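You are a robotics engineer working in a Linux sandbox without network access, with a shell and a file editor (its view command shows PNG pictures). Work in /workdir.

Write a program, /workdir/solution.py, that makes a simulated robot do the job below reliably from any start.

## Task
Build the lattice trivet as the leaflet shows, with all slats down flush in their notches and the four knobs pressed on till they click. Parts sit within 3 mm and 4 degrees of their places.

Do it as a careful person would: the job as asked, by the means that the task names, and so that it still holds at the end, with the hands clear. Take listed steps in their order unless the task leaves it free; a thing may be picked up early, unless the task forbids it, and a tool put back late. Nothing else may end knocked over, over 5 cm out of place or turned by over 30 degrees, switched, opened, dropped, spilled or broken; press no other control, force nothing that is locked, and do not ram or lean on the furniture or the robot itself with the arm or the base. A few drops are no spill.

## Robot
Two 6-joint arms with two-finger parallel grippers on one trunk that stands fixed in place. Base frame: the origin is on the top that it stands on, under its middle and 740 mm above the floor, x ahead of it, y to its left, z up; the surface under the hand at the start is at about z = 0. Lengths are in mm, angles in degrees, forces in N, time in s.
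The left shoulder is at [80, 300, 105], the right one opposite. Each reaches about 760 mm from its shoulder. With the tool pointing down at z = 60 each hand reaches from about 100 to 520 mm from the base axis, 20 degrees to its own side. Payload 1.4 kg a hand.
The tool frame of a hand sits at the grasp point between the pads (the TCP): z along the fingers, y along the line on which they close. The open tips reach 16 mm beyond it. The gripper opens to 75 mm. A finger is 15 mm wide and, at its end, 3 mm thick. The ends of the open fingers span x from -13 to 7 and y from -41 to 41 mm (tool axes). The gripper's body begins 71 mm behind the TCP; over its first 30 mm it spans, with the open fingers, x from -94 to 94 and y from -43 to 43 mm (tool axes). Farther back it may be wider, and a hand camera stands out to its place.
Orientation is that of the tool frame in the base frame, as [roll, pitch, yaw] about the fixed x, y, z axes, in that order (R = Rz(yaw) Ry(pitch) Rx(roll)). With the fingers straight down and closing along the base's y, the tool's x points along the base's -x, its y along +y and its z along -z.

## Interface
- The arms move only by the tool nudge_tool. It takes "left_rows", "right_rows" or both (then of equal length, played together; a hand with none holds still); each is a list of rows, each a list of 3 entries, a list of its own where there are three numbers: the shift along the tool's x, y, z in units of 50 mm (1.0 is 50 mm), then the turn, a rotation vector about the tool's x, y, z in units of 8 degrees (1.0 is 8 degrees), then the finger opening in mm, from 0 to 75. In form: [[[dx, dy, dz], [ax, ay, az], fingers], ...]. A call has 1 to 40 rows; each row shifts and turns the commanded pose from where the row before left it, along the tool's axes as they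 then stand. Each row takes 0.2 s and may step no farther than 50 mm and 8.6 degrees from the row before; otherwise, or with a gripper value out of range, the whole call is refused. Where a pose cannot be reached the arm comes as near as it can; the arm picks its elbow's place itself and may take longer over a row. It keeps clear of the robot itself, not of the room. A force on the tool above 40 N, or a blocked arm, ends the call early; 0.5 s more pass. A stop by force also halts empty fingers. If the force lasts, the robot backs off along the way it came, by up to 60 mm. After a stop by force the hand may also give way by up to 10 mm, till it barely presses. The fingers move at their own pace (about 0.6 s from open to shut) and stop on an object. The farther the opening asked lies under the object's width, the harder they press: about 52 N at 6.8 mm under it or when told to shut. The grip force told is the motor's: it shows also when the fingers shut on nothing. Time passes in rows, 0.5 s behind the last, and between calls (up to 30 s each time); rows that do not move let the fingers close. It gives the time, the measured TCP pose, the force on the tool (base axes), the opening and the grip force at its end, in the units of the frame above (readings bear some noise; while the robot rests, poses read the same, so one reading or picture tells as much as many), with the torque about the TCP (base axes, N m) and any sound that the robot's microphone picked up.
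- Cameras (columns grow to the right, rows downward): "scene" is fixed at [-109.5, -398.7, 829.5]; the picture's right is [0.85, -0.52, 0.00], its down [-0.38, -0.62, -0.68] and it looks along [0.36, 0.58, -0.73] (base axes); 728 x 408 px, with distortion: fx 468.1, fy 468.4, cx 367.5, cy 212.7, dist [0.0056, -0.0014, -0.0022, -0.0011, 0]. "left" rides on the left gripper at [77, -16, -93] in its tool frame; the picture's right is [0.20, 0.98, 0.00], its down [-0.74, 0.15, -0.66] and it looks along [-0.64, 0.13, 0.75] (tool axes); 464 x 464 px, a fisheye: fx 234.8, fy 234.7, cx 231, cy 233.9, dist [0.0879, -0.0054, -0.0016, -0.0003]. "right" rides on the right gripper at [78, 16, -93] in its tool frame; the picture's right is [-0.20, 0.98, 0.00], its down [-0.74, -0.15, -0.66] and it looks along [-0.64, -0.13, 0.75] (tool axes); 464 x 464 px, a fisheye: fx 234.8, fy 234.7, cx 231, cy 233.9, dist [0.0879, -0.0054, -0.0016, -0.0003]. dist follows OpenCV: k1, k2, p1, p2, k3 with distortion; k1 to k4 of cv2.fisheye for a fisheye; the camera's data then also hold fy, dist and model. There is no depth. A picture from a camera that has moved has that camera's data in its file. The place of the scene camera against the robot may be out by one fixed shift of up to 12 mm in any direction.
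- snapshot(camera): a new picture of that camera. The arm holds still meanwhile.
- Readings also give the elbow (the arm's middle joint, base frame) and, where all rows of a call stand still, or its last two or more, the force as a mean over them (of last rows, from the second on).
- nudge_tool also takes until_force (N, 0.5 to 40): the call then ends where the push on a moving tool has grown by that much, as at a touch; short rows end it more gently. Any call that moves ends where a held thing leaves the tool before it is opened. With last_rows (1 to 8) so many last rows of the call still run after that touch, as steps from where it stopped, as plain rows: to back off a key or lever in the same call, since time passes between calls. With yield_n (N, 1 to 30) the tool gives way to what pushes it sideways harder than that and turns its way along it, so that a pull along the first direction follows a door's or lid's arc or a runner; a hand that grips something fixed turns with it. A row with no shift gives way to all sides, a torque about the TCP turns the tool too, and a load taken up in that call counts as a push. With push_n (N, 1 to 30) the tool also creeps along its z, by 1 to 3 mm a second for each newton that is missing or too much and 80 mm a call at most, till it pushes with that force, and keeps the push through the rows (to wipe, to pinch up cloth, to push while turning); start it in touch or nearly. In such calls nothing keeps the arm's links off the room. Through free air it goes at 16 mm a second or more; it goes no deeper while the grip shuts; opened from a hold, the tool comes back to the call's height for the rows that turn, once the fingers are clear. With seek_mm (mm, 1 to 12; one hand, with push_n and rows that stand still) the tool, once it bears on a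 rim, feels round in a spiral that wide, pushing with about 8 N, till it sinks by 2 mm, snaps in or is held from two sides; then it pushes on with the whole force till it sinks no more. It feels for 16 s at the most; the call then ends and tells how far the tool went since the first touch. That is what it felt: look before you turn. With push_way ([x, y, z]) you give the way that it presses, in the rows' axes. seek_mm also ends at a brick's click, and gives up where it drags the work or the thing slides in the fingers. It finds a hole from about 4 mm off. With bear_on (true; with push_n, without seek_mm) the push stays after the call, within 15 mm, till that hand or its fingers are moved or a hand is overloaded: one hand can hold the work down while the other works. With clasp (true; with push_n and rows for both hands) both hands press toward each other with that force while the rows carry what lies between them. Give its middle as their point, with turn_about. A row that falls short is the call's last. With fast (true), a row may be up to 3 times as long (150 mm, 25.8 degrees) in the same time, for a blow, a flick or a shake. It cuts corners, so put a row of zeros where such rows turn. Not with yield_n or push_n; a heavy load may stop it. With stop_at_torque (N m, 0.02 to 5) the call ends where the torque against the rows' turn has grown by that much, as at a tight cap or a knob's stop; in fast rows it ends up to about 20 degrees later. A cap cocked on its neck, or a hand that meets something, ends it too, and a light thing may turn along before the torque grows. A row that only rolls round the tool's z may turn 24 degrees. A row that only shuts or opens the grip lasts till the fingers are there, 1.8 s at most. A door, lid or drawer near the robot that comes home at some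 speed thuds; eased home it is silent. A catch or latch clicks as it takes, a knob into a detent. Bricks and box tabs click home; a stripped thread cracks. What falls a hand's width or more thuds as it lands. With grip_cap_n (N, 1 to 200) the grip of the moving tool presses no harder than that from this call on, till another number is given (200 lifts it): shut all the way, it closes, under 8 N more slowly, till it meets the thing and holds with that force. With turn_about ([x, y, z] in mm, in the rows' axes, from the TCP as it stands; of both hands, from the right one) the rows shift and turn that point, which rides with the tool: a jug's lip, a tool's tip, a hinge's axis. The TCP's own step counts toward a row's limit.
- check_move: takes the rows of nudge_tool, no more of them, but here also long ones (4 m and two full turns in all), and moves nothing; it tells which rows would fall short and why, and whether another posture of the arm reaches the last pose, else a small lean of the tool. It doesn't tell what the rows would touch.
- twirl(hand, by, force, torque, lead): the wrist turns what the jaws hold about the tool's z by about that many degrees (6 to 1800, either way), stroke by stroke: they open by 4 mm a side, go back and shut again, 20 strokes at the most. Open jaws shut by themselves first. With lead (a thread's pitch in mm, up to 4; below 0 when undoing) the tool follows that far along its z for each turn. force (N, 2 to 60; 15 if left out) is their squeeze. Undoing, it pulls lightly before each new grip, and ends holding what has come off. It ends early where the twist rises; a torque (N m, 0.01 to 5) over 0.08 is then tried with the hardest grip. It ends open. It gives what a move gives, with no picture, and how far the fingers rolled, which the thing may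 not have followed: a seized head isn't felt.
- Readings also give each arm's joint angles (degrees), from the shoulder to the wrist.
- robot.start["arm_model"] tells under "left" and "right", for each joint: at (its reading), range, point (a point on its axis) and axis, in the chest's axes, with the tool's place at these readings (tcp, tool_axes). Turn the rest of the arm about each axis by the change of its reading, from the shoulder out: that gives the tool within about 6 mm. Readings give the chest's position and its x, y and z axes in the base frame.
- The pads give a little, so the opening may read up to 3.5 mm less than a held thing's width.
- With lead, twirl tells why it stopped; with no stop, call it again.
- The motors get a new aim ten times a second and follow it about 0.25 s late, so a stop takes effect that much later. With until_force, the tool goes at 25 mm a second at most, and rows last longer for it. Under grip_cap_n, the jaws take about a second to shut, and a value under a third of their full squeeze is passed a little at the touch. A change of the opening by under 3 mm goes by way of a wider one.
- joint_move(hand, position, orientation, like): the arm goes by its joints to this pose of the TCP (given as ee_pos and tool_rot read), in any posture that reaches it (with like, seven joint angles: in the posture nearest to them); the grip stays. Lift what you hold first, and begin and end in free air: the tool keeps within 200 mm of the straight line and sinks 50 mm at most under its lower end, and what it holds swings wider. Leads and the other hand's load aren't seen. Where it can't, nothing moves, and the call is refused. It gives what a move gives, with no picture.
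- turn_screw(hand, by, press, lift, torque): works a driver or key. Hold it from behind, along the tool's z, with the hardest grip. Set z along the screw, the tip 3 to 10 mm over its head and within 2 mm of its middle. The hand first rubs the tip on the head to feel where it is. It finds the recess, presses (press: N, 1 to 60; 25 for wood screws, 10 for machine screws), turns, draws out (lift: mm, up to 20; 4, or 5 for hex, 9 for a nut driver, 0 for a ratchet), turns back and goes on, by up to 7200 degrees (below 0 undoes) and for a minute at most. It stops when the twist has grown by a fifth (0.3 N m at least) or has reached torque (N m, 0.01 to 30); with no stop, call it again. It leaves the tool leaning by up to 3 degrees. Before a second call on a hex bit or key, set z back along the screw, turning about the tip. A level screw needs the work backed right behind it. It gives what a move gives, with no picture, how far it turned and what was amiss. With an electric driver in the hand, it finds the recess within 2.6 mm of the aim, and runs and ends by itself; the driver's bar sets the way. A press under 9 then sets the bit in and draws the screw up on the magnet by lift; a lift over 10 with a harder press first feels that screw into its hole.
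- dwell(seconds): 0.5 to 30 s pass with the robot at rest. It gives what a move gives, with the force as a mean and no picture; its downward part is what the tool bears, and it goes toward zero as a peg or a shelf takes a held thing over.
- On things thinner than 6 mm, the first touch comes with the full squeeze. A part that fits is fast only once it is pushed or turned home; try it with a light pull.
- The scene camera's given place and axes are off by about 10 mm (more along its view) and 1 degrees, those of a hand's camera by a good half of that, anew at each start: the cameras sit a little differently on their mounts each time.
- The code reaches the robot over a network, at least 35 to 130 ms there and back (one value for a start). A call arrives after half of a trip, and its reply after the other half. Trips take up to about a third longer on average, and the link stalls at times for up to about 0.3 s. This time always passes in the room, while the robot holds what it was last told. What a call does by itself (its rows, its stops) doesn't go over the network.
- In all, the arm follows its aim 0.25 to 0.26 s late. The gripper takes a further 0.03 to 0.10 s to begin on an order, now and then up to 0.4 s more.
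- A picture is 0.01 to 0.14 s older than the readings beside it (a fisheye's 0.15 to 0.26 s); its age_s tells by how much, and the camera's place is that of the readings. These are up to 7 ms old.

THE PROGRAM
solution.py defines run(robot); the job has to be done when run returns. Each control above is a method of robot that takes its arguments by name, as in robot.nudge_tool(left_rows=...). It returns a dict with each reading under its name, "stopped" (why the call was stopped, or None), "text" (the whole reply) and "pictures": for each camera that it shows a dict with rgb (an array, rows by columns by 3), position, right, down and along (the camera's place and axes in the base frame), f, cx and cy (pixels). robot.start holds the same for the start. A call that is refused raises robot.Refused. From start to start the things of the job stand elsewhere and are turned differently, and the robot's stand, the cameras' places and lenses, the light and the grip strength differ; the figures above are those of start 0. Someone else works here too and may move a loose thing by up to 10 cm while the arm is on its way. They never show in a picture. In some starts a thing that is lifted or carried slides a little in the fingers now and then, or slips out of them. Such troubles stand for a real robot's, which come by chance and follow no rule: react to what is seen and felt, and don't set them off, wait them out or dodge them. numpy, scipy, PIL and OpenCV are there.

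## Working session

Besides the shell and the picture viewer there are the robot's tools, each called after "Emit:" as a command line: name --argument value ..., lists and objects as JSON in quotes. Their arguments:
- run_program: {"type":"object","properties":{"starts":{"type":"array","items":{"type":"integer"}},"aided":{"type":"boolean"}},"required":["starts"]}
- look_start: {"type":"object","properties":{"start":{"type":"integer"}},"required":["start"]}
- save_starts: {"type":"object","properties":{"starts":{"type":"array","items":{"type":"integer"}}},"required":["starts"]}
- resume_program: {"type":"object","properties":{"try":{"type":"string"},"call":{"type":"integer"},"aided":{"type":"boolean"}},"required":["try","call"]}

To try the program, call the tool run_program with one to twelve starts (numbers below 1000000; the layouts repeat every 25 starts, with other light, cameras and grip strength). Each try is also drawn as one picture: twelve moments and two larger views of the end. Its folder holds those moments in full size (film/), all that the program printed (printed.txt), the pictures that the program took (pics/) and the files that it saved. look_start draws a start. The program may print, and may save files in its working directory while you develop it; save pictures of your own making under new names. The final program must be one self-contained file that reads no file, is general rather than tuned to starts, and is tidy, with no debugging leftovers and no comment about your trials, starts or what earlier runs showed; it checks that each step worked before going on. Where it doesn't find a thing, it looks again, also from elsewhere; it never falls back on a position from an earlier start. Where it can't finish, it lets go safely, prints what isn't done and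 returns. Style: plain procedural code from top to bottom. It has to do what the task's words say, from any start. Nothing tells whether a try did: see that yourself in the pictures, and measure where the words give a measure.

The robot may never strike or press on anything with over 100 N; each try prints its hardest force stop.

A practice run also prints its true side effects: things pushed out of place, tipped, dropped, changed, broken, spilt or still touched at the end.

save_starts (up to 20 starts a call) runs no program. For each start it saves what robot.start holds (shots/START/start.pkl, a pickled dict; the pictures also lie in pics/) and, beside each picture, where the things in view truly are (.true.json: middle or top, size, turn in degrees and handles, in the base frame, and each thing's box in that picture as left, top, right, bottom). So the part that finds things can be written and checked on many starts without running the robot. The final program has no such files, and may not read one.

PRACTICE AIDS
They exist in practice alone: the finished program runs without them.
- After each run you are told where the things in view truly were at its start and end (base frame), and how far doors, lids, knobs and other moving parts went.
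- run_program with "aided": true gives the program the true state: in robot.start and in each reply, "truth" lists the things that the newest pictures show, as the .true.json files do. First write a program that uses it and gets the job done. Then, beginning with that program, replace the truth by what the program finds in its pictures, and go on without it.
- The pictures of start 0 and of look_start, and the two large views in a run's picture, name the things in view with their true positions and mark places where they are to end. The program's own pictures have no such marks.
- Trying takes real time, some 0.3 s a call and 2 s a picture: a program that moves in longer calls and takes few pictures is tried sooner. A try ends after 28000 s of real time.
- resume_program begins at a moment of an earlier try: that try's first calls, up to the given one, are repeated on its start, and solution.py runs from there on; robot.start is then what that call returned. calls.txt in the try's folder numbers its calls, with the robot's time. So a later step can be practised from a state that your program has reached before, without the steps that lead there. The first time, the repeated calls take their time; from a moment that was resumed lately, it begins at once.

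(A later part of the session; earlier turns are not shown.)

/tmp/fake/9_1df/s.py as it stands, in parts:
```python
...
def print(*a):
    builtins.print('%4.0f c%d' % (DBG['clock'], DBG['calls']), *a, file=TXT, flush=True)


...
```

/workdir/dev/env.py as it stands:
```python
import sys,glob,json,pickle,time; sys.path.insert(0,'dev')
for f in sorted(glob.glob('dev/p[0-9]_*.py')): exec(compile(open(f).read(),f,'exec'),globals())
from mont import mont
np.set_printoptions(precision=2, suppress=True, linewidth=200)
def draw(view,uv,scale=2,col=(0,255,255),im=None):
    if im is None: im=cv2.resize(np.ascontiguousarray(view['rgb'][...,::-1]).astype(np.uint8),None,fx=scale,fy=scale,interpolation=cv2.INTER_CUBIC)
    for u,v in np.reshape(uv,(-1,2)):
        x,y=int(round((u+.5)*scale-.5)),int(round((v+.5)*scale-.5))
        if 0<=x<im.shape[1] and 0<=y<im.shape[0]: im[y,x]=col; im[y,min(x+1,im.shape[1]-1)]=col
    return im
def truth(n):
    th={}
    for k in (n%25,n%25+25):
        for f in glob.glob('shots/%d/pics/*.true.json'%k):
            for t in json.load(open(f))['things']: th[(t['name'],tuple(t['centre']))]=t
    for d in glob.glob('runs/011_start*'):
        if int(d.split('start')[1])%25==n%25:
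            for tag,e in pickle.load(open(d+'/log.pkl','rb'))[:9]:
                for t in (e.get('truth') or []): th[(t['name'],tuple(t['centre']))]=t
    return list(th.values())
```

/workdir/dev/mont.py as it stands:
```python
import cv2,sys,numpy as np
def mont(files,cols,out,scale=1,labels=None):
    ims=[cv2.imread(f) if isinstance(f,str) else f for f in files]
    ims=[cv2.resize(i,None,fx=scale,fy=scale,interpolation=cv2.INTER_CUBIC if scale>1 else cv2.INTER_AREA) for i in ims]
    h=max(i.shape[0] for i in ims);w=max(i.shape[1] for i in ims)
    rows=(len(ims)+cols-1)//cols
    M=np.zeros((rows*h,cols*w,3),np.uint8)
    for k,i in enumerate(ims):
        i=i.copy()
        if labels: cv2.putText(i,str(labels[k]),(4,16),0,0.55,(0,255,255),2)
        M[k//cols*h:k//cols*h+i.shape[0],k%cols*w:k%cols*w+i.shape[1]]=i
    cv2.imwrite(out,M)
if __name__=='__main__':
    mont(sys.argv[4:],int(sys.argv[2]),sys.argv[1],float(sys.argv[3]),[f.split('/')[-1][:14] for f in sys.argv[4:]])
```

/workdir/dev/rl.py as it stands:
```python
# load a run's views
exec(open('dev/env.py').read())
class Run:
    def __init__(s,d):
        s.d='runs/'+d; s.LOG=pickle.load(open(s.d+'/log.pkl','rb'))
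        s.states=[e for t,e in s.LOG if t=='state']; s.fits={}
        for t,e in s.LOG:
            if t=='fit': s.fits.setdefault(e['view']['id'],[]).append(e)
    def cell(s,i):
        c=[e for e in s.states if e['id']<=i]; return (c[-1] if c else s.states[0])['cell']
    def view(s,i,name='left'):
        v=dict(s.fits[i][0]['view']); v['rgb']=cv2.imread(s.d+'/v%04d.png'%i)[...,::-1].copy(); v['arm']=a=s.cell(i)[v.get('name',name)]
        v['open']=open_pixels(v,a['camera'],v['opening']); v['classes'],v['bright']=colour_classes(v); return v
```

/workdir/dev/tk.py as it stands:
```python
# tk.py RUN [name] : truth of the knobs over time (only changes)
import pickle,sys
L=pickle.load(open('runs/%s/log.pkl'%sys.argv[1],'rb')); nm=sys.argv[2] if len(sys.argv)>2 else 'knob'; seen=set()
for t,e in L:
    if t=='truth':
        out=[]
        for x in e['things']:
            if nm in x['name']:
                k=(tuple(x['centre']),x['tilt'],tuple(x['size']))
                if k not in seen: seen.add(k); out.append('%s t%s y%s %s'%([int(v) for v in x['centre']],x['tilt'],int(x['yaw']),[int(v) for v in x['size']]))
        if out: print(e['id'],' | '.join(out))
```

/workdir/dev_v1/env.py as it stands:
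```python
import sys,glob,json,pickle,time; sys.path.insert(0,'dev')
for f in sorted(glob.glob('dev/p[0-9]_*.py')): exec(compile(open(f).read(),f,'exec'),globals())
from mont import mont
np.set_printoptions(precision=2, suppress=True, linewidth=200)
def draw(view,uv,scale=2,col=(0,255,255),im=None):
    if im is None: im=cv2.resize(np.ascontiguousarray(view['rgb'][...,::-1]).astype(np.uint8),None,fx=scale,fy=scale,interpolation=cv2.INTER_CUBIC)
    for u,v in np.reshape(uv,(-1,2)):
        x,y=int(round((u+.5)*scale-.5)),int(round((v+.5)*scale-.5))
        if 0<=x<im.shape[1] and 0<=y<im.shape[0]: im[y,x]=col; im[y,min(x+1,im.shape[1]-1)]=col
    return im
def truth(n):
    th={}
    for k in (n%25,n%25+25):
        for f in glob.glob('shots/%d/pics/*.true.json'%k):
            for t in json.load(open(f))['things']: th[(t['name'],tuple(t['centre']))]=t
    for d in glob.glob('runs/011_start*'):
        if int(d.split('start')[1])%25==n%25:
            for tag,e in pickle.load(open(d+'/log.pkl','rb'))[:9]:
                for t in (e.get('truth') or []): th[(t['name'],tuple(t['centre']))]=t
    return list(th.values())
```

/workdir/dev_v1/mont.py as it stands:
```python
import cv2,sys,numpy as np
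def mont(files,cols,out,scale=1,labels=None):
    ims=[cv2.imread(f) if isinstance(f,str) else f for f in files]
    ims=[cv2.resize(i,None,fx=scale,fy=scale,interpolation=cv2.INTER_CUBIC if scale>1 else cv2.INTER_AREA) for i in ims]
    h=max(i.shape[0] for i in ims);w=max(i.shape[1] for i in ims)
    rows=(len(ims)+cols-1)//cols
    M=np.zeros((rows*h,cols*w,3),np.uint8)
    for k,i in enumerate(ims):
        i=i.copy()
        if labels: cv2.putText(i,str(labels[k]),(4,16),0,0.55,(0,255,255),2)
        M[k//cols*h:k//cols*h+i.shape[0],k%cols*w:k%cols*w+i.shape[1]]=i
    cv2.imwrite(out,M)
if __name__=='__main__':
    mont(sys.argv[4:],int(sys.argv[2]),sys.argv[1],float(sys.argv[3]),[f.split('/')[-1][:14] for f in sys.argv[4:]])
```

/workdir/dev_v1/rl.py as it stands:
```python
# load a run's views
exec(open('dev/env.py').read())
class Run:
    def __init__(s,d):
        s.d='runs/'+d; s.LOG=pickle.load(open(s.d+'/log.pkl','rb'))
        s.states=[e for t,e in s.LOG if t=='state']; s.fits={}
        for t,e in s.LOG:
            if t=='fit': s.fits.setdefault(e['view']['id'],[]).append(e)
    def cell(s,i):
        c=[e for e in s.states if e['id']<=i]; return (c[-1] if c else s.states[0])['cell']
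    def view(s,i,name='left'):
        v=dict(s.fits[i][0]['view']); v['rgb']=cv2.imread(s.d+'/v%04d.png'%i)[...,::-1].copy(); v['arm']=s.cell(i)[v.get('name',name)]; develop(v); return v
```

```bash
cd /workdir; grep -n "" runs/016_start14/log.txt | awk -F' ' '{c=substr($3,2)+0; if (c>=135 && c<=215) print}' | grep -v "   move\|fit v" | cut -c1-260 | head -70; python3 dev/tk.py 016_start14 short | head -20
```

```text
260: 276 c136       colour long 0.70 seen 0.77
261: 276 c136 PLACED long [ 0.46  0.13 -0.35 -0.05  0.2  -0.1 ]
262: 276 c136 BUILT long
263: 276 c136 PLAN pale left (265,-58,0) x-35/l0 cost 20 True cpu 0.0
265: 282 c139    parts p(275,-50,0)0.72 p(340,-130,172)0.64 p(265,-85,2)0.63 r(235,12,178)0.81 r(345,-218,20)0.60 k(485,455,0)1.10 k(365,455,0)1.10 k(362,345,0)1.09 k(415,370,0)1.06 cpu 0.8
266: 282 c139 PLAN pale left (275,-50,0) x-35/l0 cost 6 True cpu 0.0
269: 282 c139       colour pale 0.82 seen 0.94
270: 282 c139    parts p(290,-50,0)1.17 p(340,-130,172)0.64 p(262,-85,2)0.63 r(235,12,178)0.81 r(345,-218,20)0.60 k(485,455,0)1.10 k(365,455,0)1.10 k(362,345,0)1.09 k(415,370,0)1.06 cpu 0.8
271: 282 c139 PLAN pale left (290,-50,0) x-35/l0 cost 3 True cpu 0.1
273: 286 c142    parts p(292,-50,0)0.91 p(260,-85,0)0.80 p(340,-130,172)0.70 r(230,15,0)0.84 r(342,-220,18)0.60 k(365,455,0)1.10 k(485,455,0)1.09 k(362,345,0)1.06 k(415,370,0)1.05 cpu 0.8
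274: 286 c142 PLAN pale left (292,-50,0) x-35/l0 cost 3 True cpu 0.1
277: 286 c142       colour pale 0.73 seen 0.78
278: 286 c142    parts p(315,-50,0)1.27 p(260,-85,0)0.80 p(340,-130,172)0.70 r(230,15,0)0.84 r(342,-220,18)0.60 k(365,455,0)1.10 k(485,455,0)1.09 k(362,345,0)1.06 k(415,370,0)1.05 cpu 0.8
279: 286 c142 PLAN pale left (315,-50,0) x-35/l0 cost 4 True cpu 0.1
282: 286 c142       colour pale 0.73 seen 0.78
286: 292 c144       colour pale 0.67 seen 0.76
287: 292 c144 take TROUBLE the pale part has gone
288: 292 c144 pale part: the pale part has gone
290: 295 c146    parts p(318,-50,0)0.89 p(260,-85,0)0.86 p(340,-130,172)0.71 r(232,15,0)0.85 r(342,-220,18)0.63 k(365,455,0)1.10 k(485,455,0)1.08 k(362,345,0)1.06 k(415,370,0)1.04 cpu 0.8
291: 295 c146 PLAN pale left (318,-50,0) x-35/l0 cost 4 True cpu 0.0
293: 298 c149    parts p(260,-85,0)0.86 p(318,-50,0)0.82 p(342,-130,172)0.74 r(235,15,0)0.90 r(345,-218,18)0.66 k(365,455,0)1.10 k(485,455,0)1.07 k(362,345,0)1.05 k(415,370,0)1.03 cpu 0.8
294: 298 c149 PLAN pale left (318,-50,0) x-35/l0 cost 4 True cpu 0.0
297: 298 c149       colour pale 0.66 seen 0.91
301: 302 c151       colour pale 0.65 seen 0.85
304: 310 c154 TAKEN pale 10.9 [ 0.88  0.    0.68  0.    0.07 -0.  ]
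310: 316 c158   MISS [-1.99 -3.64 47.93 -0.64 -0.83  0.97] frame (247,165,-89) load [-31.59   0.22  23.58   0.03  -0.12  -0.28]
316: 319 c160   MISS [-1.38 -6.31 26.7  -2.21  4.94  3.15] frame (246,165,-89) load [-33.     0.54  21.93  -0.07  -5.07  -0.42]
322: 323 c162   MISS [  2.09 -15.65  27.4   -4.23   4.58   2.29] frame (247,165,-89) load [-35.76   0.71  21.53  -0.13  -9.85  -0.54]
328: 327 c164   MISS [  0.49 -15.89  27.49  -4.48   4.73   1.99] frame (248,166,-89) load [-35.71   0.84  21.19  -0.14 -15.22  -0.42]
334: 331 c166   MISS [ -0.59 -11.37  28.44  -3.75   5.33   2.13] frame (248,164,-89) load [-34.7    1.12  19.99  -0.15 -21.03  -0.44]
335: 333 c167    KEYS {'left hand out of reach, approached as far as the arm can': "row 3 (row 3: the arm would meet the robot's body; short by 4.0 mm and 3.0 degre"}
336: 333 c167    TEXT ["left hand out of reach, approached as far as the arm can: row 3 (row 3: the arm would meet the robot's body; short by 4.0 mm and 3.0 degrees)"]
342: 333 c168   MISS [ -0.11 -11.78  31.92  -4.68   3.8    2.43] frame (249,165,-89) load [-34.55   1.11  19.98  -0.16 -21.48  -0.57]
343: 334 c169    TEXT ["left hand out of reach, approached as far as the arm can: row 2 (row 2: the arm would meet the robot's body; short by 16.0 mm and 3.0 degrees)"]
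349: 334 c170   MISS [  1.21 -11.23  39.15  -4.88   2.5   -0.05] frame (249,167,-89) load [-34.18   1.21  20.43  -0.1  -23.18  -0.21]
350: 337 c171    TEXT ["left hand out of reach, approached as far as the arm can: row 2 (row 2: the arm would meet the robot's body; short by 17.0 mm and 3.0 degrees)"]
356: 337 c172   MISS [ 4.57  1.36 46.63 -2.43 -0.08 -1.98] frame (250,165,-89) load [-34.73   0.83  21.46  -0.01 -23.8   -0.24]
357: 339 c173    TEXT ["left hand out of reach, approached as far as the arm can: row 2 (row 2: the arm would meet the robot's body; short by 6.0 mm and 2.0 degrees)"]
363: 339 c174   MISS [ 7.37  2.5  54.2  -3.16 -2.08 -1.47] frame (250,165,-89) load [-35.18   0.74  21.63  -0.06 -24.29  -0.38]
364: 341 c175    TEXT ["left hand out of reach, approached as far as the arm can: row 2 (row 2: the arm would meet the robot's body; short by 15.0 mm and 3.0 degrees)"]
370: 341 c176   MISS [ 9.89  3.04 66.49 -4.68 -5.6  -1.11] frame (250,165,-89) load [-34.52   0.59  22.04  -0.02 -23.81  -0.54]
371: 343 c177    TEXT ["left hand out of reach, approached as far as the arm can: row 4 (row 4: the arm would meet the robot's body; short by 9.0 mm and 2.0 degrees)"]
373: 343 c177 pale part: the pale part cannot be lined up
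375: 351 c180    KEYS {'the left upper arm leant on something, up to 4 N': ''}
377: 351 c181    parts p(260,-85,0)0.86 p(342,-130,172)0.74 r(235,15,0)0.89 r(345,-218,18)0.66 k(365,455,0)1.10 k(485,455,0)1.06 k(362,345,0)1.05 k(415,370,0)1.02 cpu 0.9
381: 356 c184    parts p(260,-85,0)0.86 p(342,-130,172)0.74 r(235,15,0)0.89 r(345,-218,18)0.66 k(365,455,0)1.10 k(485,455,0)1.06 k(362,345,0)1.06 k(415,370,0)1.02 cpu 0.8
385: 363 c187    parts p(260,-85,0)0.86 p(342,-130,172)0.74 r(235,15,0)0.89 r(345,-218,18)0.66 k(362,345,0)1.13 k(365,455,0)1.08 k(415,370,0)1.04 k(488,458,0)1.04 cpu 0.8
389: 370 c190    parts p(260,-85,0)0.85 p(342,-130,172)0.74 r(235,15,0)0.87 r(345,-218,18)0.66 k(362,345,0)1.13 k(415,370,0)1.04 k(488,458,0)0.99 k(368,458,0)0.93 cpu 0.8
395: 381 c194    parts p(240,390,148)1.19 p(260,-85,0)0.85 p(342,-130,172)0.74 r(235,15,0)0.87 r(345,-218,18)0.66 k(362,345,0)1.13 k(415,370,0)1.04 k(488,458,0)0.99 k(368,458,0)0.93 cpu 0.9
396: 381 c194 PUT
397: 381 c194 PLAN pale left (240,390,-32) x1/l0 cost 2 True cpu 0.0
399: 385 c197    parts p(260,-85,0)0.84 p(210,430,142)0.75 p(342,-130,172)0.73 r(235,15,0)0.85 r(345,-218,18)0.66 k(368,460,0)1.15 k(368,345,0)1.12 k(415,370,0)1.04 k(488,458,0)0.96 cpu 0.9
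400: 385 c197 PLAN pale left (210,430,-38) x1/l0 cost 4 True cpu 0.0
402: 389 c200    parts p(210,432,142)0.85 p(260,-85,0)0.84 p(342,-130,172)0.73 r(235,15,0)0.83 r(345,-218,18)0.66 k(370,460,0)1.13 k(368,345,0)1.12 k(415,372,0)1.02 k(488,458,0)0.95 cpu 1.0
403: 389 c200 PLAN pale left (210,432,-38) x1/l0 cost 2 True cpu 0.1
405: 393 c203    parts p(208,432,142)0.85 p(260,-85,0)0.83 p(345,-130,172)0.73 r(235,15,0)0.82 r(345,-218,18)0.65 k(370,458,0)1.14 k(368,345,0)1.12 k(415,372,0)1.02 k(488,458,0)0.95 cpu 0.9
406: 393 c203 PLAN pale left (208,432,-38) x1/l0 cost 2 True cpu 0.1
408: 397 c206    parts p(208,435,142)0.87 p(260,-85,0)0.82 p(345,-130,172)0.73 r(235,15,0)0.81 r(345,-218,18)0.65 k(370,460,0)1.14 k(368,345,0)1.10 k(418,372,0)1.01 k(490,460,0)0.94 cpu 0.8
409: 397 c206 PLAN pale left (208,435,-38) x1/l0 cost 2 True cpu 0.0
411: 401 c209    parts p(208,432,142)0.86 p(260,-85,0)0.81 p(345,-130,172)0.73 r(235,15,0)0.80 r(345,-218,18)0.64 k(370,460,0)1.14 k(368,345,0)1.10 k(418,372,0)1.01 k(490,460,0)0.94 cpu 0.9
412: 401 c209 PLAN pale left (208,432,-38) x1/l0 cost 2 True cpu 0.0
414: 404 c212    parts p(212,432,142)0.84 p(260,-85,0)0.80 p(345,-130,172)0.73 r(235,15,0)0.79 r(345,-218,18)0.64 k(370,460,0)1.06 k(368,348,0)1.04 k(418,372,0)1.01 k(490,460,0)0.93 cpu 1.0
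415: 404 c212 PLAN pale left (212,432,-38) x1/l0 cost 2 True cpu 0.0
417: 408 c215    parts p(210,430,142)0.84 p(260,-85,0)0.80 p(345,-130,172)0.72 r(235,15,0)0.78 r(345,-218,18)0.64 k(368,460,0)1.07 k(368,348,0)1.04 k(418,372,0)1.01 k(490,460,0)0.92 cpu 0.8
418: 408 c215 PLAN pale left (210,430,-38) x1/l0 cost 2 True cpu 0.0
7 [343, -119, 10] t0 y-7 [200, 12, 20] | [233, 19, 10] t0 y1 [200, 12, 20] | [267, -41, 10] t0 y1 [200, 12, 20] | [345, -203, 10] t0 y16 [200, 12, 20] | [263, -74, 10] t0 y2 [200, 12, 20]
158 [179, 242, 64] t1 y3 [200, 12, 20]
160 [181, 237, 49] t8 y6 [200, 12, 20]
162 [182, 229, 50] t9 y5 [200, 12, 20]
166 [182, 233, 51] t9 y5 [200, 12, 20]
168 [183, 233, 52] t8 y5 [200, 12, 20]
170 [184, 237, 58] t7 y2 [200, 12, 20]
172 [186, 251, 64] t3 y1 [200, 12, 20]
174 [188, 251, 69] t3 y1 [200, 12, 20]
176 [191, 251, 78] t7 y1 [200, 12, 20]
181 [200, 439, 80] t18 y-36 [200, 12, 20]
184 [175, 424, 89] t7 y-1 [200, 12, 20]
187 [205, 373, 94] t7 y60 [200, 12, 20]
190 [194, 442, 89] t6 y-36 [200, 12, 20]
197 [198, 437, 10] t0 y-36 [200, 12, 20]
```

```bash
cd /workdir; cat dev/show.py; python3 dev/show.py 016_start14 139 142 149 158 162 203
```

```text
# show.py RUN id id ... : overlays of the fits
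exec(open('dev/env.py').read())
d=sys.argv[1]; LOG=pickle.load(open('runs/%s/log.pkl'%d,'rb')); ims=[]
sc=2 if len(sys.argv)<=6 else 1
for i in map(int,sys.argv[2:]):
    rgb=cv2.imread('runs/%s/v%04d.png'%(d,i))[...,::-1]; im=draw({'rgb':rgb},[],sc); k=0
    for tag,e in LOG:
        if tag=='fit' and e['view']['id']==i:
            im=draw(None,project(e['view'],apply(e['T'],e['pts'].astype(float)))[::2 if sc==1 else 1],sc,[(0,255,255),(255,255,0),(255,0,255),(0,255,0),(0,0,255)][k%5],im); k+=1
    ims.append(im)
mont(ims,2 if sc==2 else 4,'dev/a.png',1,sys.argv[2:])
```

View /workdir/dev/a.png

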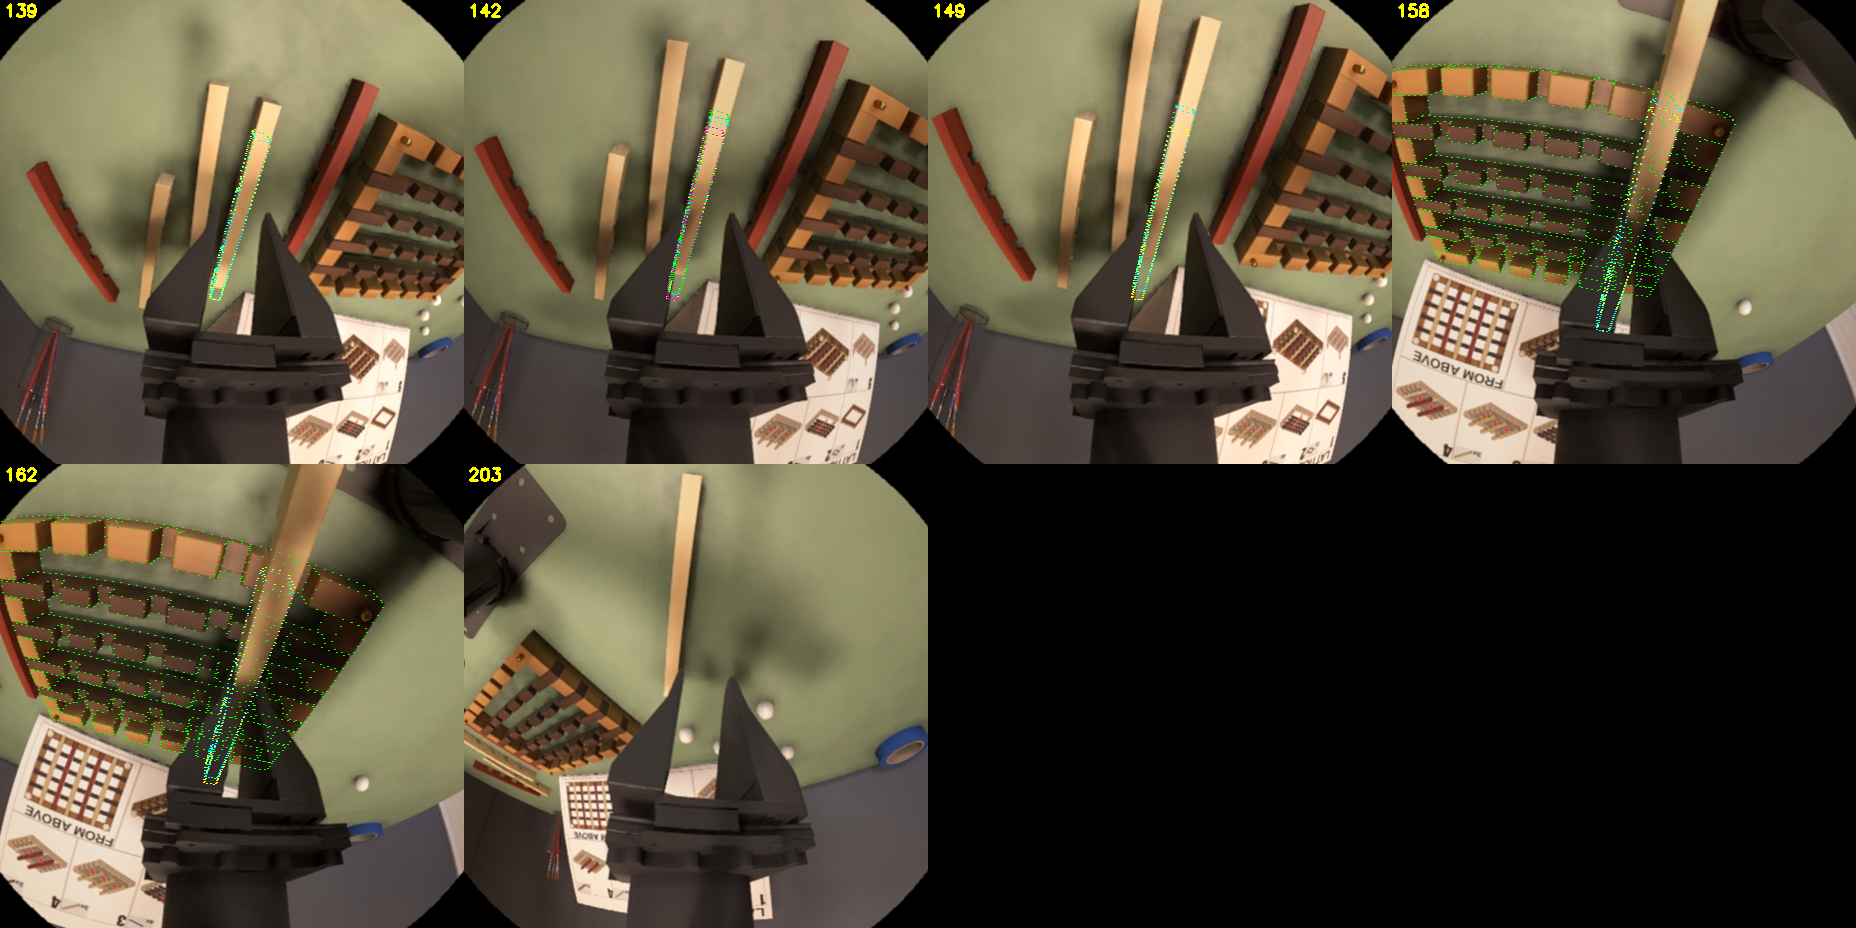

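```bash
cd /workdir; grep "   move" runs/016_start14/log.txt | awk '{c=substr($2,2)+0; if (c>=155 && c<=210) print}' | cut -c1-150
cat > dev/t38.py <<'E'
exec(open('dev/rl.py').read())
def classim(v):
    return (v['classes'] @ np.array([[60, 90, 60], [255, 255, 255], [0, 255, 255], [0, 128, 255], [255, 0, 0], [0, 0, 255]], np.float32)).astype(np.uint8)
if __name__=='__main__':
    r=Run(sys.argv[1]); ims=[]
    for i in map(int,sys.argv[2:]):
        v=r.view(i); ims+= [v['rgb'][...,::-1].copy(), classim(v)]
    cv2.imwrite('dev/a.png',np.vstack([np.hstack(ims[0::2]),np.hstack(ims[1::2])]))
    v=r.view(149)
    for y in range(22,130,12):
        x=int(281-(y-20)*.24); print(y,x,v['rgb'][y,x], v['rgb'][y,x+35])
E
python3 dev/t38.py 016_start14 139 149 158
```

```text
 315 c156    move 18 z78 miss [ 2.53 -3.8   1.39 -0.69 -0.49  0.53] F [2.2, -1.1, 2.5] w 10.9
 319 c159    move 7 z57 miss [-0.97 -7.3   2.84 -1.9  -0.08  2.86] F [-2.6, -1.7, 4.2] w 10.9
 323 c161    move 7 z55 miss [  2.06 -14.92   4.86  -4.09  -0.44   2.52] F [-2.3, -2.3, 5.8] w 11.0
 327 c163    move 7 z55 miss [  3.1  -14.85   5.18  -4.44  -0.68   2.54] F [-1.9, -4.3, 5.2] w 11.4
 331 c165    move 7 z55 miss [  2.83 -12.05   5.92  -3.7   -0.65   2.11] F [-2.2, -1.8, 4.1] w 11.1
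 333 c167    move 7 z54 miss [  1.75 -11.11   8.6   -4.7    3.14   2.49] F [1.9, -5.1, 5.2] w 11.1
 334 c169    move 7 z54 miss [ 3.21 -7.65 16.31 -4.71  0.72  0.33] F [0.6, -4.7, 0.7] w 11.1
 337 c171    move 7 z55 miss [ 4.09  2.1  23.1  -2.75 -0.77 -1.68] F [0.0, -2.5, -1.5] w 11.1
 339 c173    move 7 z56 miss [ 6.1   4.73 28.69 -3.21 -2.76 -1.57] F [-0.3, -2.6, -4.6] w 11.1
 341 c175    move 7 z57 miss [ 8.32  5.38 38.56 -4.46 -5.3  -1.34] F [-1.2, -3.6, -5.4] w 11.1
 343 c177    move 7 z58 miss [ 9.35  5.06 49.58 -5.55 -6.45 -2.27] F [0.3, -0.9, 0.1] w 11.1
 346 c178    move 6 z72 miss [ 8.14  4.04 43.75 -5.41 -6.72 -2.69] F [0.5, -2.7, -4.4] w 11.1
 351 c180    move 19 z72 miss [14.29 12.   29.97 -2.23 -5.46 -4.  ] F [-1.4, -1.3, -3.3] w 11.0
 356 c183    move 10 z75 miss [13.25 14.15 31.33 -0.94 -5.64 -4.36] F [-1.7, -3.7, -3.6] w 11.0
 363 c186    move 18 z75 miss [10.33 13.38 34.32 -1.11 -5.82 -4.02] F [-1.1, -2.9, -3.4] w 11.0
 370 c189    move 23 z73 miss [10.88 11.95 32.25 -1.95 -5.08 -4.09] F [-1.4, -2.0, -2.3] w 11.0
 374 c191    move 7 z33 miss [14.94  9.4  28.06 -2.7  -4.5  -3.88] F [-0.5, -0.4, -2.9] w 11.0
 377 c192    move 5 z18 miss [14.41  9.15 31.62 -2.54 -4.62 -3.94] F [0.2, -0.6, -2.5] w 11.0
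 381 c194    move 8 z70 miss [15.51 13.75 35.78 -1.72 -5.88 -3.65] F [-0.9, -1.3, -2.1] w 28.1
 385 c196    move 6 z77 miss [11.   12.01 34.66 -1.55 -4.72 -3.83] F [0.2, -1.3, -3.3] w 28.1
 389 c199    move 6 z77 miss [13.63 13.41 32.2  -1.73 -5.53 -4.12] F [-3.9, -2.6, -2.8] w 28.1
 393 c202    move 5 z77 miss [15.51 12.71 30.07 -2.34 -4.7  -3.92] F [0.3, -1.1, -2.2] w 28.1
 397 c205    move 5 z77 miss [13.57 12.1  32.93 -1.62 -5.61 -3.82] F [-2.3, -2.4, -1.8] w 28.1
 401 c208    move 5 z77 miss [14.64 11.51 27.84 -2.69 -4.25 -3.72] F [0.1, -1.5, -3.0] w 28.1
22 280 [249 216 161] [171 163 125]
34 277 [249 215 160] [171 163 125]
46 274 [250 216 161] [169 160 120]
58 271 [251 217 161] [168 160 120]
70 269 [253 219 164] [176 166 127]
82 266 [253 219 163] [175 167 127]
94 263 [254 217 161] [173 166 126]
106 260 [254 216 158] [166 160 120]
118 257 [254 215 156] [155 149 109]
```

View /workdir/dev/a.png

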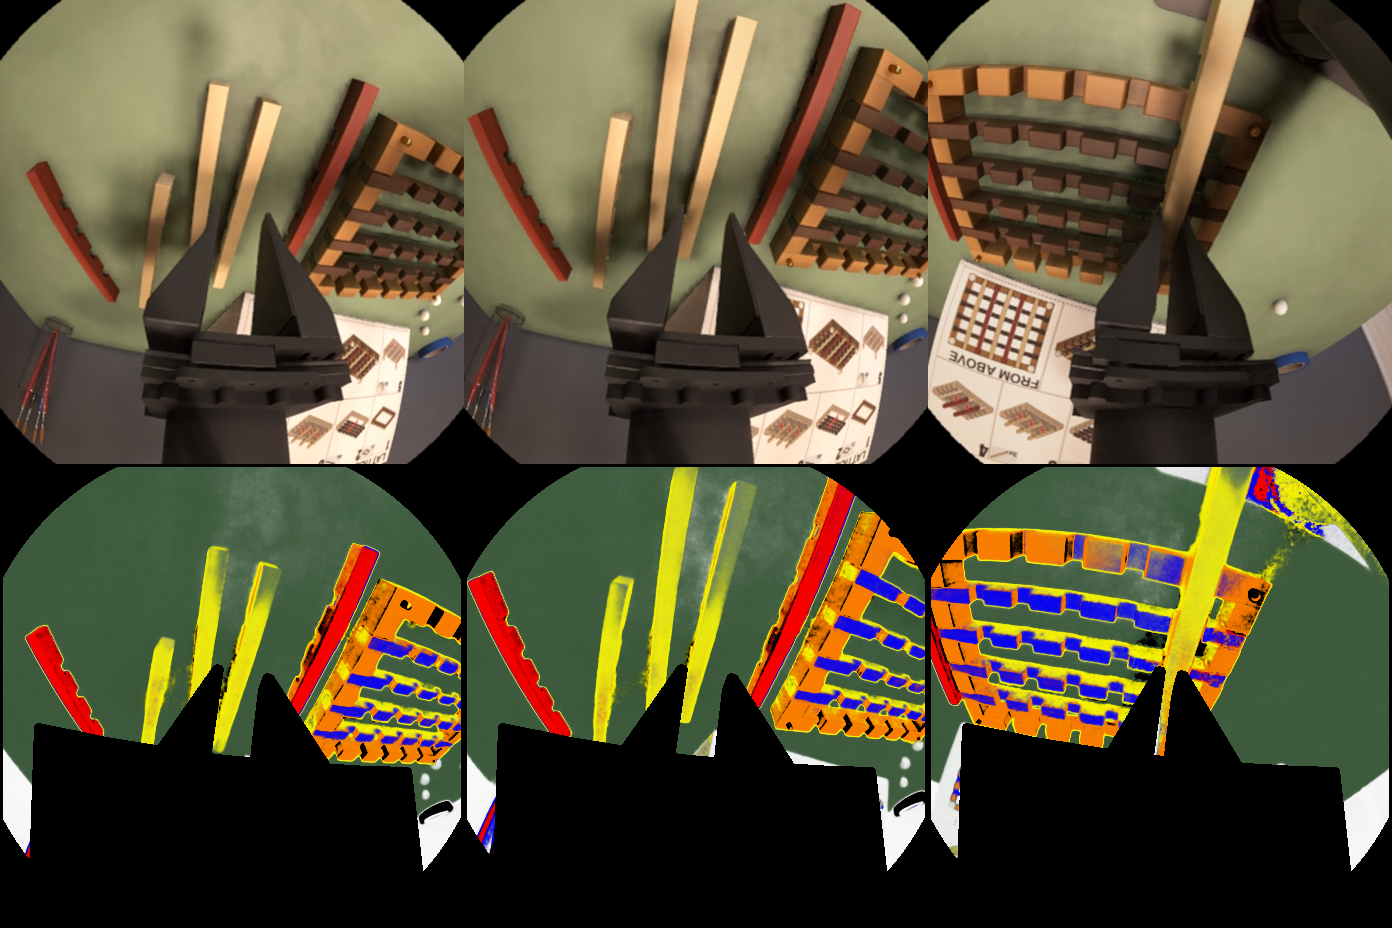

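```bash
cd /workdir; cat > dev/lg.sh <<'E'
#!/bin/bash
# lg.sh RUN from to [pattern to drop] : log lines
awk -v a=$2 -v b=$3 '{c=substr($2,2)+0; if (c>=a && c<=b) print}' runs/$1/log.txt | grep -v "${4:-   move\|fit v}" | cut -c1-${W:-200}
E
chmod +x dev/lg.sh; W=110 dev/lg.sh 016_start18 118 142; python3 dev/tk.py 016_start18 short | head -1; echo; W=150 dev/lg.sh 016_start22 440 490 | sed 's/parts.* r([^k]*/parts /' ; python3 dev/tk.py 016_start22 knob | tail -12
```

```text
 250 c119 TAKEN long 11.5 [ 0.25 -0.    0.08  0.   -0.06 -0.  ]
 259 c123   MISS [ 3.96 -0.53 40.87 -0.41 -0.76  0.4 ] frame (239,127,-86) load [-21.33   0.13  21.44  -0.02  
 263 c125   MISS [-1.04  0.52 25.28  0.23 -0.25  0.3 ] frame (237,126,-86) load [-21.29   0.12  21.47   0.08  
 267 c127   MISS [ 0.55  0.23 25.56  0.23  0.07 -0.02] frame (238,127,-86) load [-21.33   0.12  21.52   0.07  
 271 c128   HEIGHT 13.0
 273 c130   MISS [ 0.06 -0.07  0.25  0.19  0.2   0.01] frame (238,126,-86) load [-21.35   0.09  21.43   0.01  
 279 c133       colour long 0.67 seen 0.83
 279 c133 PLACED long [ 0.02  0.04 -0.95 -0.12  0.41 -0.01]
 279 c133 BUILT long
 279 c133 PLAN pale left (280,-88,0) x-35/l-5 cost 19 True cpu 0.0
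 285 c136    parts p(295,-180,0)0.78 p(300,-135,172)0.75 p(282,-90,0)0.72 r(265,-40,2)0.89 r(170,-232,0)0.66 k
 285 c136 PLAN pale left (282,-90,0) x-35/l-5 cost 8 True cpu 0.0
 285 c136       colour pale 0.84 seen 0.56
 285 c136    parts p(292,-92,178)1.17 p(295,-180,0)0.78 p(300,-135,172)0.75 r(265,-40,2)0.89 r(170,-232,0)0.66
 285 c136 PLAN pale left (292,-92,-3) x-35/l-5 cost 6 True cpu 0.0
 285 c136       colour pale 0.82 seen 0.68
 285 c136    parts p(280,-92,178)1.17 p(295,-180,0)0.78 p(300,-135,172)0.75 r(265,-40,2)0.89 r(170,-232,0)0.66
 285 c136 PLAN pale left (280,-92,-3) x-35/l-5 cost 5 True cpu 0.0
 285 c136       colour pale 0.84 seen 0.56
 285 c136    parts p(292,-92,178)1.18 p(295,-180,0)0.78 p(300,-135,172)0.75 r(265,-40,2)0.89 r(170,-232,0)0.66
 285 c136 PLAN pale left (292,-92,-3) x-35/l-5 cost 6 True cpu 0.0
 285 c136       colour pale 0.82 seen 0.68
 285 c136    parts p(280,-92,178)1.18 p(295,-180,0)0.78 p(300,-135,172)0.75 r(265,-40,2)0.89 r(170,-232,0)0.66
 285 c136 PLAN pale left (280,-92,-3) x-35/l-5 cost 5 True cpu 0.0
 285 c136       colour pale 0.84 seen 0.56
 285 c136    parts p(292,-92,178)1.18 p(295,-180,0)0.78 p(300,-135,172)0.75 r(265,-40,2)0.89 r(170,-232,0)0.66
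 285 c136 PLAN pale left (292,-92,-3) x-35/l-5 cost 6 True cpu 0.0
 285 c136       colour pale 0.82 seen 0.68
 285 c136    parts p(280,-92,178)1.18 p(295,-180,0)0.78 p(300,-135,172)0.75 r(265,-40,2)0.89 r(170,-232,0)0.66
 285 c136 PLAN pale left (280,-92,-3) x-35/l-5 cost 5 True cpu 0.0
 285 c136       colour pale 0.84 seen 0.56
 285 c136    parts p(292,-92,178)1.18 p(295,-180,0)0.78 p(300,-135,172)0.75 r(265,-40,2)0.89 r(170,-232,0)0.66
 285 c136 PLAN pale left (292,-92,-3) x-35/l-5 cost 6 True cpu 0.1
 285 c136       colour pale 0.82 seen 0.68
 285 c136    parts p(280,-92,178)1.18 p(295,-180,0)0.78 p(300,-135,172)0.75 r(265,-40,2)0.89 r(170,-232,0)0.66
 285 c136 PLAN pale left (280,-92,-3) x-35/l-5 cost 5 True cpu 0.0
 285 c136       colour pale 0.84 seen 0.56
 285 c136    parts p(292,-92,178)1.18 p(295,-180,0)0.78 p(300,-135,172)0.75 r(265,-40,2)0.89 r(170,-232,0)0.66
 285 c136 PLAN pale left (292,-92,-3) x-35/l-5 cost 6 True cpu 0.0
 285 c136       colour pale 0.82 seen 0.68
 285 c136    parts p(280,-92,178)1.18 p(295,-180,0)0.78 p(300,-135,172)0.75 r(265,-40,2)0.89 r(170,-232,0)0.66
 285 c136 PLAN pale left (280,-92,-3) x-35/l-5 cost 5 True cpu 0.0
 285 c136       colour pale 0.84 seen 0.56
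 285 c136    parts p(292,-92,178)1.18 p(295,-180,0)0.78 p(300,-135,172)0.75 r(265,-40,2)0.89 r(170,-232,0)0.66
 285 c136 PLAN pale left (292,-92,-3) x-35/l-5 cost 6 True cpu 0.0
 285 c136       colour pale 0.82 seen 0.68
 285 c136    parts p(280,-92,178)1.18 p(295,-180,0)0.78 p(300,-135,172)0.75 r(265,-40,2)0.89 r(170,-232,0)0.66
 285 c136 PLAN pale left (280,-92,-3) x-35/l-5 cost 5 True cpu 0.0
 285 c136       colour pale 0.84 seen 0.56
 285 c136    parts p(292,-92,178)1.18 p(295,-180,0)0.78 p(300,-135,172)0.75 r(265,-40,2)0.89 r(170,-232,0)0.66
 285 c136 PLAN pale left (292,-92,-3) x-35/l-5 cost 6 True cpu 0.0
 285 c136       colour pale 0.82 seen 0.68
 285 c136    parts p(280,-92,178)1.18 p(295,-180,0)0.78 p(300,-135,172)0.75 r(265,-40,2)0.89 r(170,-232,0)0.66
 285 c136 PLAN pale left (280,-92,-3) x-35/l-5 cost 5 True cpu 0.0
 285 c136       colour pale 0.84 seen 0.56
 285 c136    parts p(292,-92,178)1.18 p(295,-180,0)0.78 p(300,-135,172)0.75 r(265,-40,2)0.89 r(170,-232,0)0.66
 285 c136 pale part: no pale part could be taken
 285 c137    parts p(295,-92,178)1.07 p(298,-135,172)0.83 p(298,-182,2)0.79 r(265,-40,2)0.91 r(172,-232,0)0.68
 285 c137 PLAN pale left (298,-135,-8) x-34/l-15 cost 10 True cpu 0.0
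 307 c140    parts p(295,-92,178)0.96 p(298,-180,0)0.87 p(300,-135,172)0.85 r(265,-38,5)0.79 r(188,-230,2)0.69
 307 c140 PLAN pale left (300,-135,-8) x-34/l-15 cost 10 True cpu 0.0
 307 c140       colour pale 0.86 seen 1.00
 311 c142       colour pale 0.84 seen 0.97
7 [304, -176, 10] t0 y2 [200, 12, 20] | [273, -38, 10] t0 y5 [200, 12, 20] | [290, -90, 10] t0 y-1 [200, 12, 20] | [175, -225, 10] t0 y0 [200, 12, 20] | [308, -131, 10] t0 y-6 [200, 12, 20]

 836 c441 TAKEN knob 20.2 [-0.52 -0.03 -1.06  0.09 -0.01 -0.16]
 840 c444    parts k(365,-20,0)0.72 k(535,240,0)0.61 cpu 0.1
 850 c448    parts k(502,325,0)1.18 k(365,-20,0)0.72 cpu 0.1
 850 c448 PUT
 850 c448 PLAN knob left (502,325,6) x3/l-10 cost 5 True cpu 0.1
 854 c451    parts k(532,245,0)1.11 k(495,215,0)1.10 cpu 0.1
 854 c451 PLAN knob left (532,245,-42) x3/l-15 cost 16 True cpu 0.1
 858 c454    parts k(532,245,0)1.16 k(502,322,0)1.14 cpu 0.1
 858 c454 PLAN knob left (502,322,0) x3/l-10 cost 4 True cpu 0.1
 863 c457    parts k(532,245,0)1.14 k(495,215,0)1.11 cpu 0.1
 863 c457 PLAN knob left (532,245,-42) x3/l-15 cost 16 True cpu 0.1
 867 c460    parts k(535,245,0)1.19 k(505,322,0)1.18 cpu 0.1
 867 c460 PLAN knob left (505,322,0) x3/l-10 cost 4 True cpu 0.1
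 871 c463    parts k(532,245,0)1.17 k(495,215,0)1.12 cpu 0.1
 871 c463 PLAN knob left (532,245,-42) x3/l-15 cost 16 True cpu 0.1
 876 c466    parts k(532,242,0)1.18 k(505,322,0)1.11 cpu 0.1
 876 c466 PLAN knob left (505,322,0) x3/l-10 cost 4 True cpu 0.1
 880 c469    parts k(532,245,0)1.17 k(492,212,0)1.14 cpu 0.1
 880 c469 PLAN knob left (532,245,-42) x3/l-15 cost 16 True cpu 0.1
 884 c472    parts k(532,242,0)1.17 k(505,322,0)1.15 cpu 0.1
 884 c472 PLAN knob left (505,322,0) x3/l-10 cost 4 True cpu 0.0
 888 c475    parts k(532,245,0)1.16 k(492,212,0)1.12 cpu 0.1
 888 c475 PLAN knob left (532,245,-42) x3/l-15 cost 16 True cpu 0.1
 893 c478    parts k(532,242,0)1.16 k(502,322,0)1.11 cpu 0.1
 893 c478 PLAN knob left (502,322,0) x3/l-10 cost 4 True cpu 0.1
 897 c481    parts k(532,242,0)1.15 k(492,212,0)1.12 cpu 0.1
 897 c481 PLAN knob left (532,242,-42) x3/l-15 cost 17 True cpu 0.1
 901 c484    parts k(532,242,0)1.19 k(505,320,0)1.15 cpu 0.1
 901 c484 PLAN knob left (505,320,0) x3/l-10 cost 4 True cpu 0.1
 906 c487    parts k(532,245,0)1.14 k(492,212,0)1.12 cpu 0.1
 906 c487 knob part: no knob part could be taken
 906 c488    parts k(532,245,0)1.15 k(495,215,0)1.13 cpu 0.1
 906 c488 PLAN knob left (532,245,-42) x3/l-15 cost 16 True cpu 0.1
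511 [342, 56, 50] t2 y40 [22, 21, 22]
513 [341, 56, 50] t1 y40 [22, 21, 22]
515 [339, 57, 39] t0 y40 [22, 21, 22]
587 [201, 173, 76] t1 y57 [22, 21, 22]
589 [201, 175, 50] t1 y57 [22, 21, 22]
591 [202, 174, 51] t1 y57 [22, 21, 22]
595 [179, 130, 73] t1 y34 [22, 21, 22]
602 [180, 131, 11] t0 y34 [22, 21, 22]
613 [199, 173, 75] t0 y0 [22, 21, 22]
615 [201, 175, 49] t1 y0 [22, 21, 22]
617 [200, 175, 39] t1 y-1 [22, 21, 22]
621 [200, 175, 39] t0 y-1 [22, 21, 22]
```

```bash
cd /workdir; python3 dev/tk.py 016_start22 knob | head -1;  python3 - <<'E'
exec(open('dev/env.py').read())
ims=[cv2.imread('runs/016_start22/v%04d.png'%i) for i in (451,454,591)]+[cv2.resize(cv2.imread('runs/016_start22/m%04d.png'%i),None,fx=1.25,fy=1.25) for i in (451,454)]
a=np.hstack(ims[:3]); b=np.hstack(ims[3:]); w=max(a.shape[1],b.shape[1])
pad=lambda x: np.pad(x,((0,0),(0,w-x.shape[1]),(0,0)))
cv2.imwrite('dev/a.png',np.vstack([pad(a),pad(b)]))
E
W=150 dev/lg.sh 016_start22 488 600 | sed 's/parts.* r([^k]*/parts /' | cut -c1-130
```

```text
7 [713, 313, 11] t0 y57 [22, 21, 22] | [504, 268, 11] t0 y55 [22, 21, 22] | [581, 308, 11] t0 y8 [22, 21, 22] | [542, 239, 11] t0 y31 [22, 21, 22]
 906 c488    parts k(532,245,0)1.15 k(495,215,0)1.13 cpu 0.1
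 906 c488 PLAN knob left (532,245,-42) x3/l-15 cost 16 True cpu 0.1
 911 c491    parts k(532,242,0)1.18 k(505,320,0)1.10 cpu 0.1
 911 c491 PLAN knob left (505,320,-30) x3/l-10 cost 4 True cpu 0.1
 914 c494    parts k(502,322,0)1.14 k(532,245,0)1.09 cpu 0.1
 914 c494 PLAN knob left (502,322,-30) x3/l-10 cost 4 True cpu 0.1
 914 c494       colour knob 0.82 seen 1.00
 920 c496   TABLE -0.5 at (503,322,-30)
 923 c498       colour knob 0.91 seen 1.00
 936 c503 TAKEN knob 19.3 [ 4.   -0.06  3.46  0.37  0.57 -0.2 ]
 941 c507   MISS [-0.84 -2.42 37.25  0.66  0.73 -0.58] frame (335,201,50) load [  4.75   0.41  25.5    0.39 -10.57  -0.17]
 945 c509   MISS [ 3.31  2.52 13.97  0.06 -0.2   0.29] frame (335,200,50) load [  4.1    0.23  25.5    0.39 -10.57  -0.17]
 949 c511   MISS [ 0.89  0.56 13.   -0.39 -0.36 -0.19] frame (335,200,50) load [  4.2    0.21  25.5    0.39 -10.57  -0.17]
 953 c513   MISS [ 0.83  0.16 13.13  0.13 -0.04 -0.2 ] frame (335,200,50) load [  4.18   0.23  25.5    0.39 -10.57  -0.17]
 957 c514    TEXT ['heard: snap']
 957 c515   MISS [-2.17 -0.4   2.41  0.04  0.43 -0.24] frame (335,201,50) load [  4.15   0.2   25.49   0.39 -10.57  -0.17]
 957 c515   HEIGHT 2.4
 957 c515   HEIGHT 2.4
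 957 c515   HEIGHT 2.4
 957 c515   PRESSED True
 957 c515   HEIGHT 2.3
 964 c518 BUILT knob
 964 c518 PLAN knob left (532,245,108) x4/l10 cost 17 True cpu 0.0
 970 c521    parts k(365,-20,0)0.72 cpu 0.1
 970 c521 plan_fetch TROUBLE no knob part is in sight and within reach
 970 c521 knob part: no knob part is in sight and within reach
 970 c522    parts k(365,-20,0)0.72 cpu 0.1
1013 c549    parts k(365,-20,0)0.73 cpu 0.1
1013 c549 KNOWN left [ 0.    0.44 -0.43  1.94  0.14 -2.99 -0.05 -0.3   0.4 ] cam [-5.49  2.21 12.72  0.22  0.17 -0.59] frame (336,
1013 c549 plan_fetch TROUBLE no knob part is in sight and within reach
1013 c549 knob part: no knob part is in sight and within reach
1064 c573    parts k(530,248,0)0.83 cpu 0.1
1064 c573 KNOWN left [ 0.   -0.03 -0.09  2.14  0.65 -2.61  0.31 -0.78  0.05] cam [-5.49  2.21 12.72  0.22  0.17 -0.59] frame (333,
1064 c573 PLAN knob left (530,248,-42) x3/l-15 cost 18 True cpu 0.0
1076 c576    parts k(530,245,0)1.16 cpu 0.1
1076 c576 PLAN knob left (530,245,-42) x3/l-15 cost 19 True cpu 0.1
1076 c576       colour knob 0.88 seen 1.00
1082 c578   TABLE 2.3 at (533,242,-42)
1085 c580       colour knob 0.89 seen 1.00
1093 c583 TAKEN knob 19.6 [-0.83  0.05 -0.2  -0.26 -0.11  0.24]
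1098 c587   MISS [ 1.34 -1.25 37.93 -0.26 -1.08  0.15] frame (333,206,50) load [ -2.64  -0.15  20.88  -0.29 -14.89   0.2 ]
1102 c589   MISS [-1.53  0.44 10.81  0.18  0.39  0.34] frame (333,207,50) load [ -0.55  -0.12  20.88  -0.29 -14.89   0.2 ]
1106 c591 see_both TROUBLE the part is not in the fingers as it should be
1106 c591 knob part: the part is not in the fingers as it should be
1112 c595    parts k(488,220,0)0.95 cpu 0.1
1123 c599    parts k(168,130,0)1.24 cpu 0.1
1123 c599 PUT
1123 c599 PLAN knob left (168,130,-54) x4/l0 cost 0 True cpu 0.1
```

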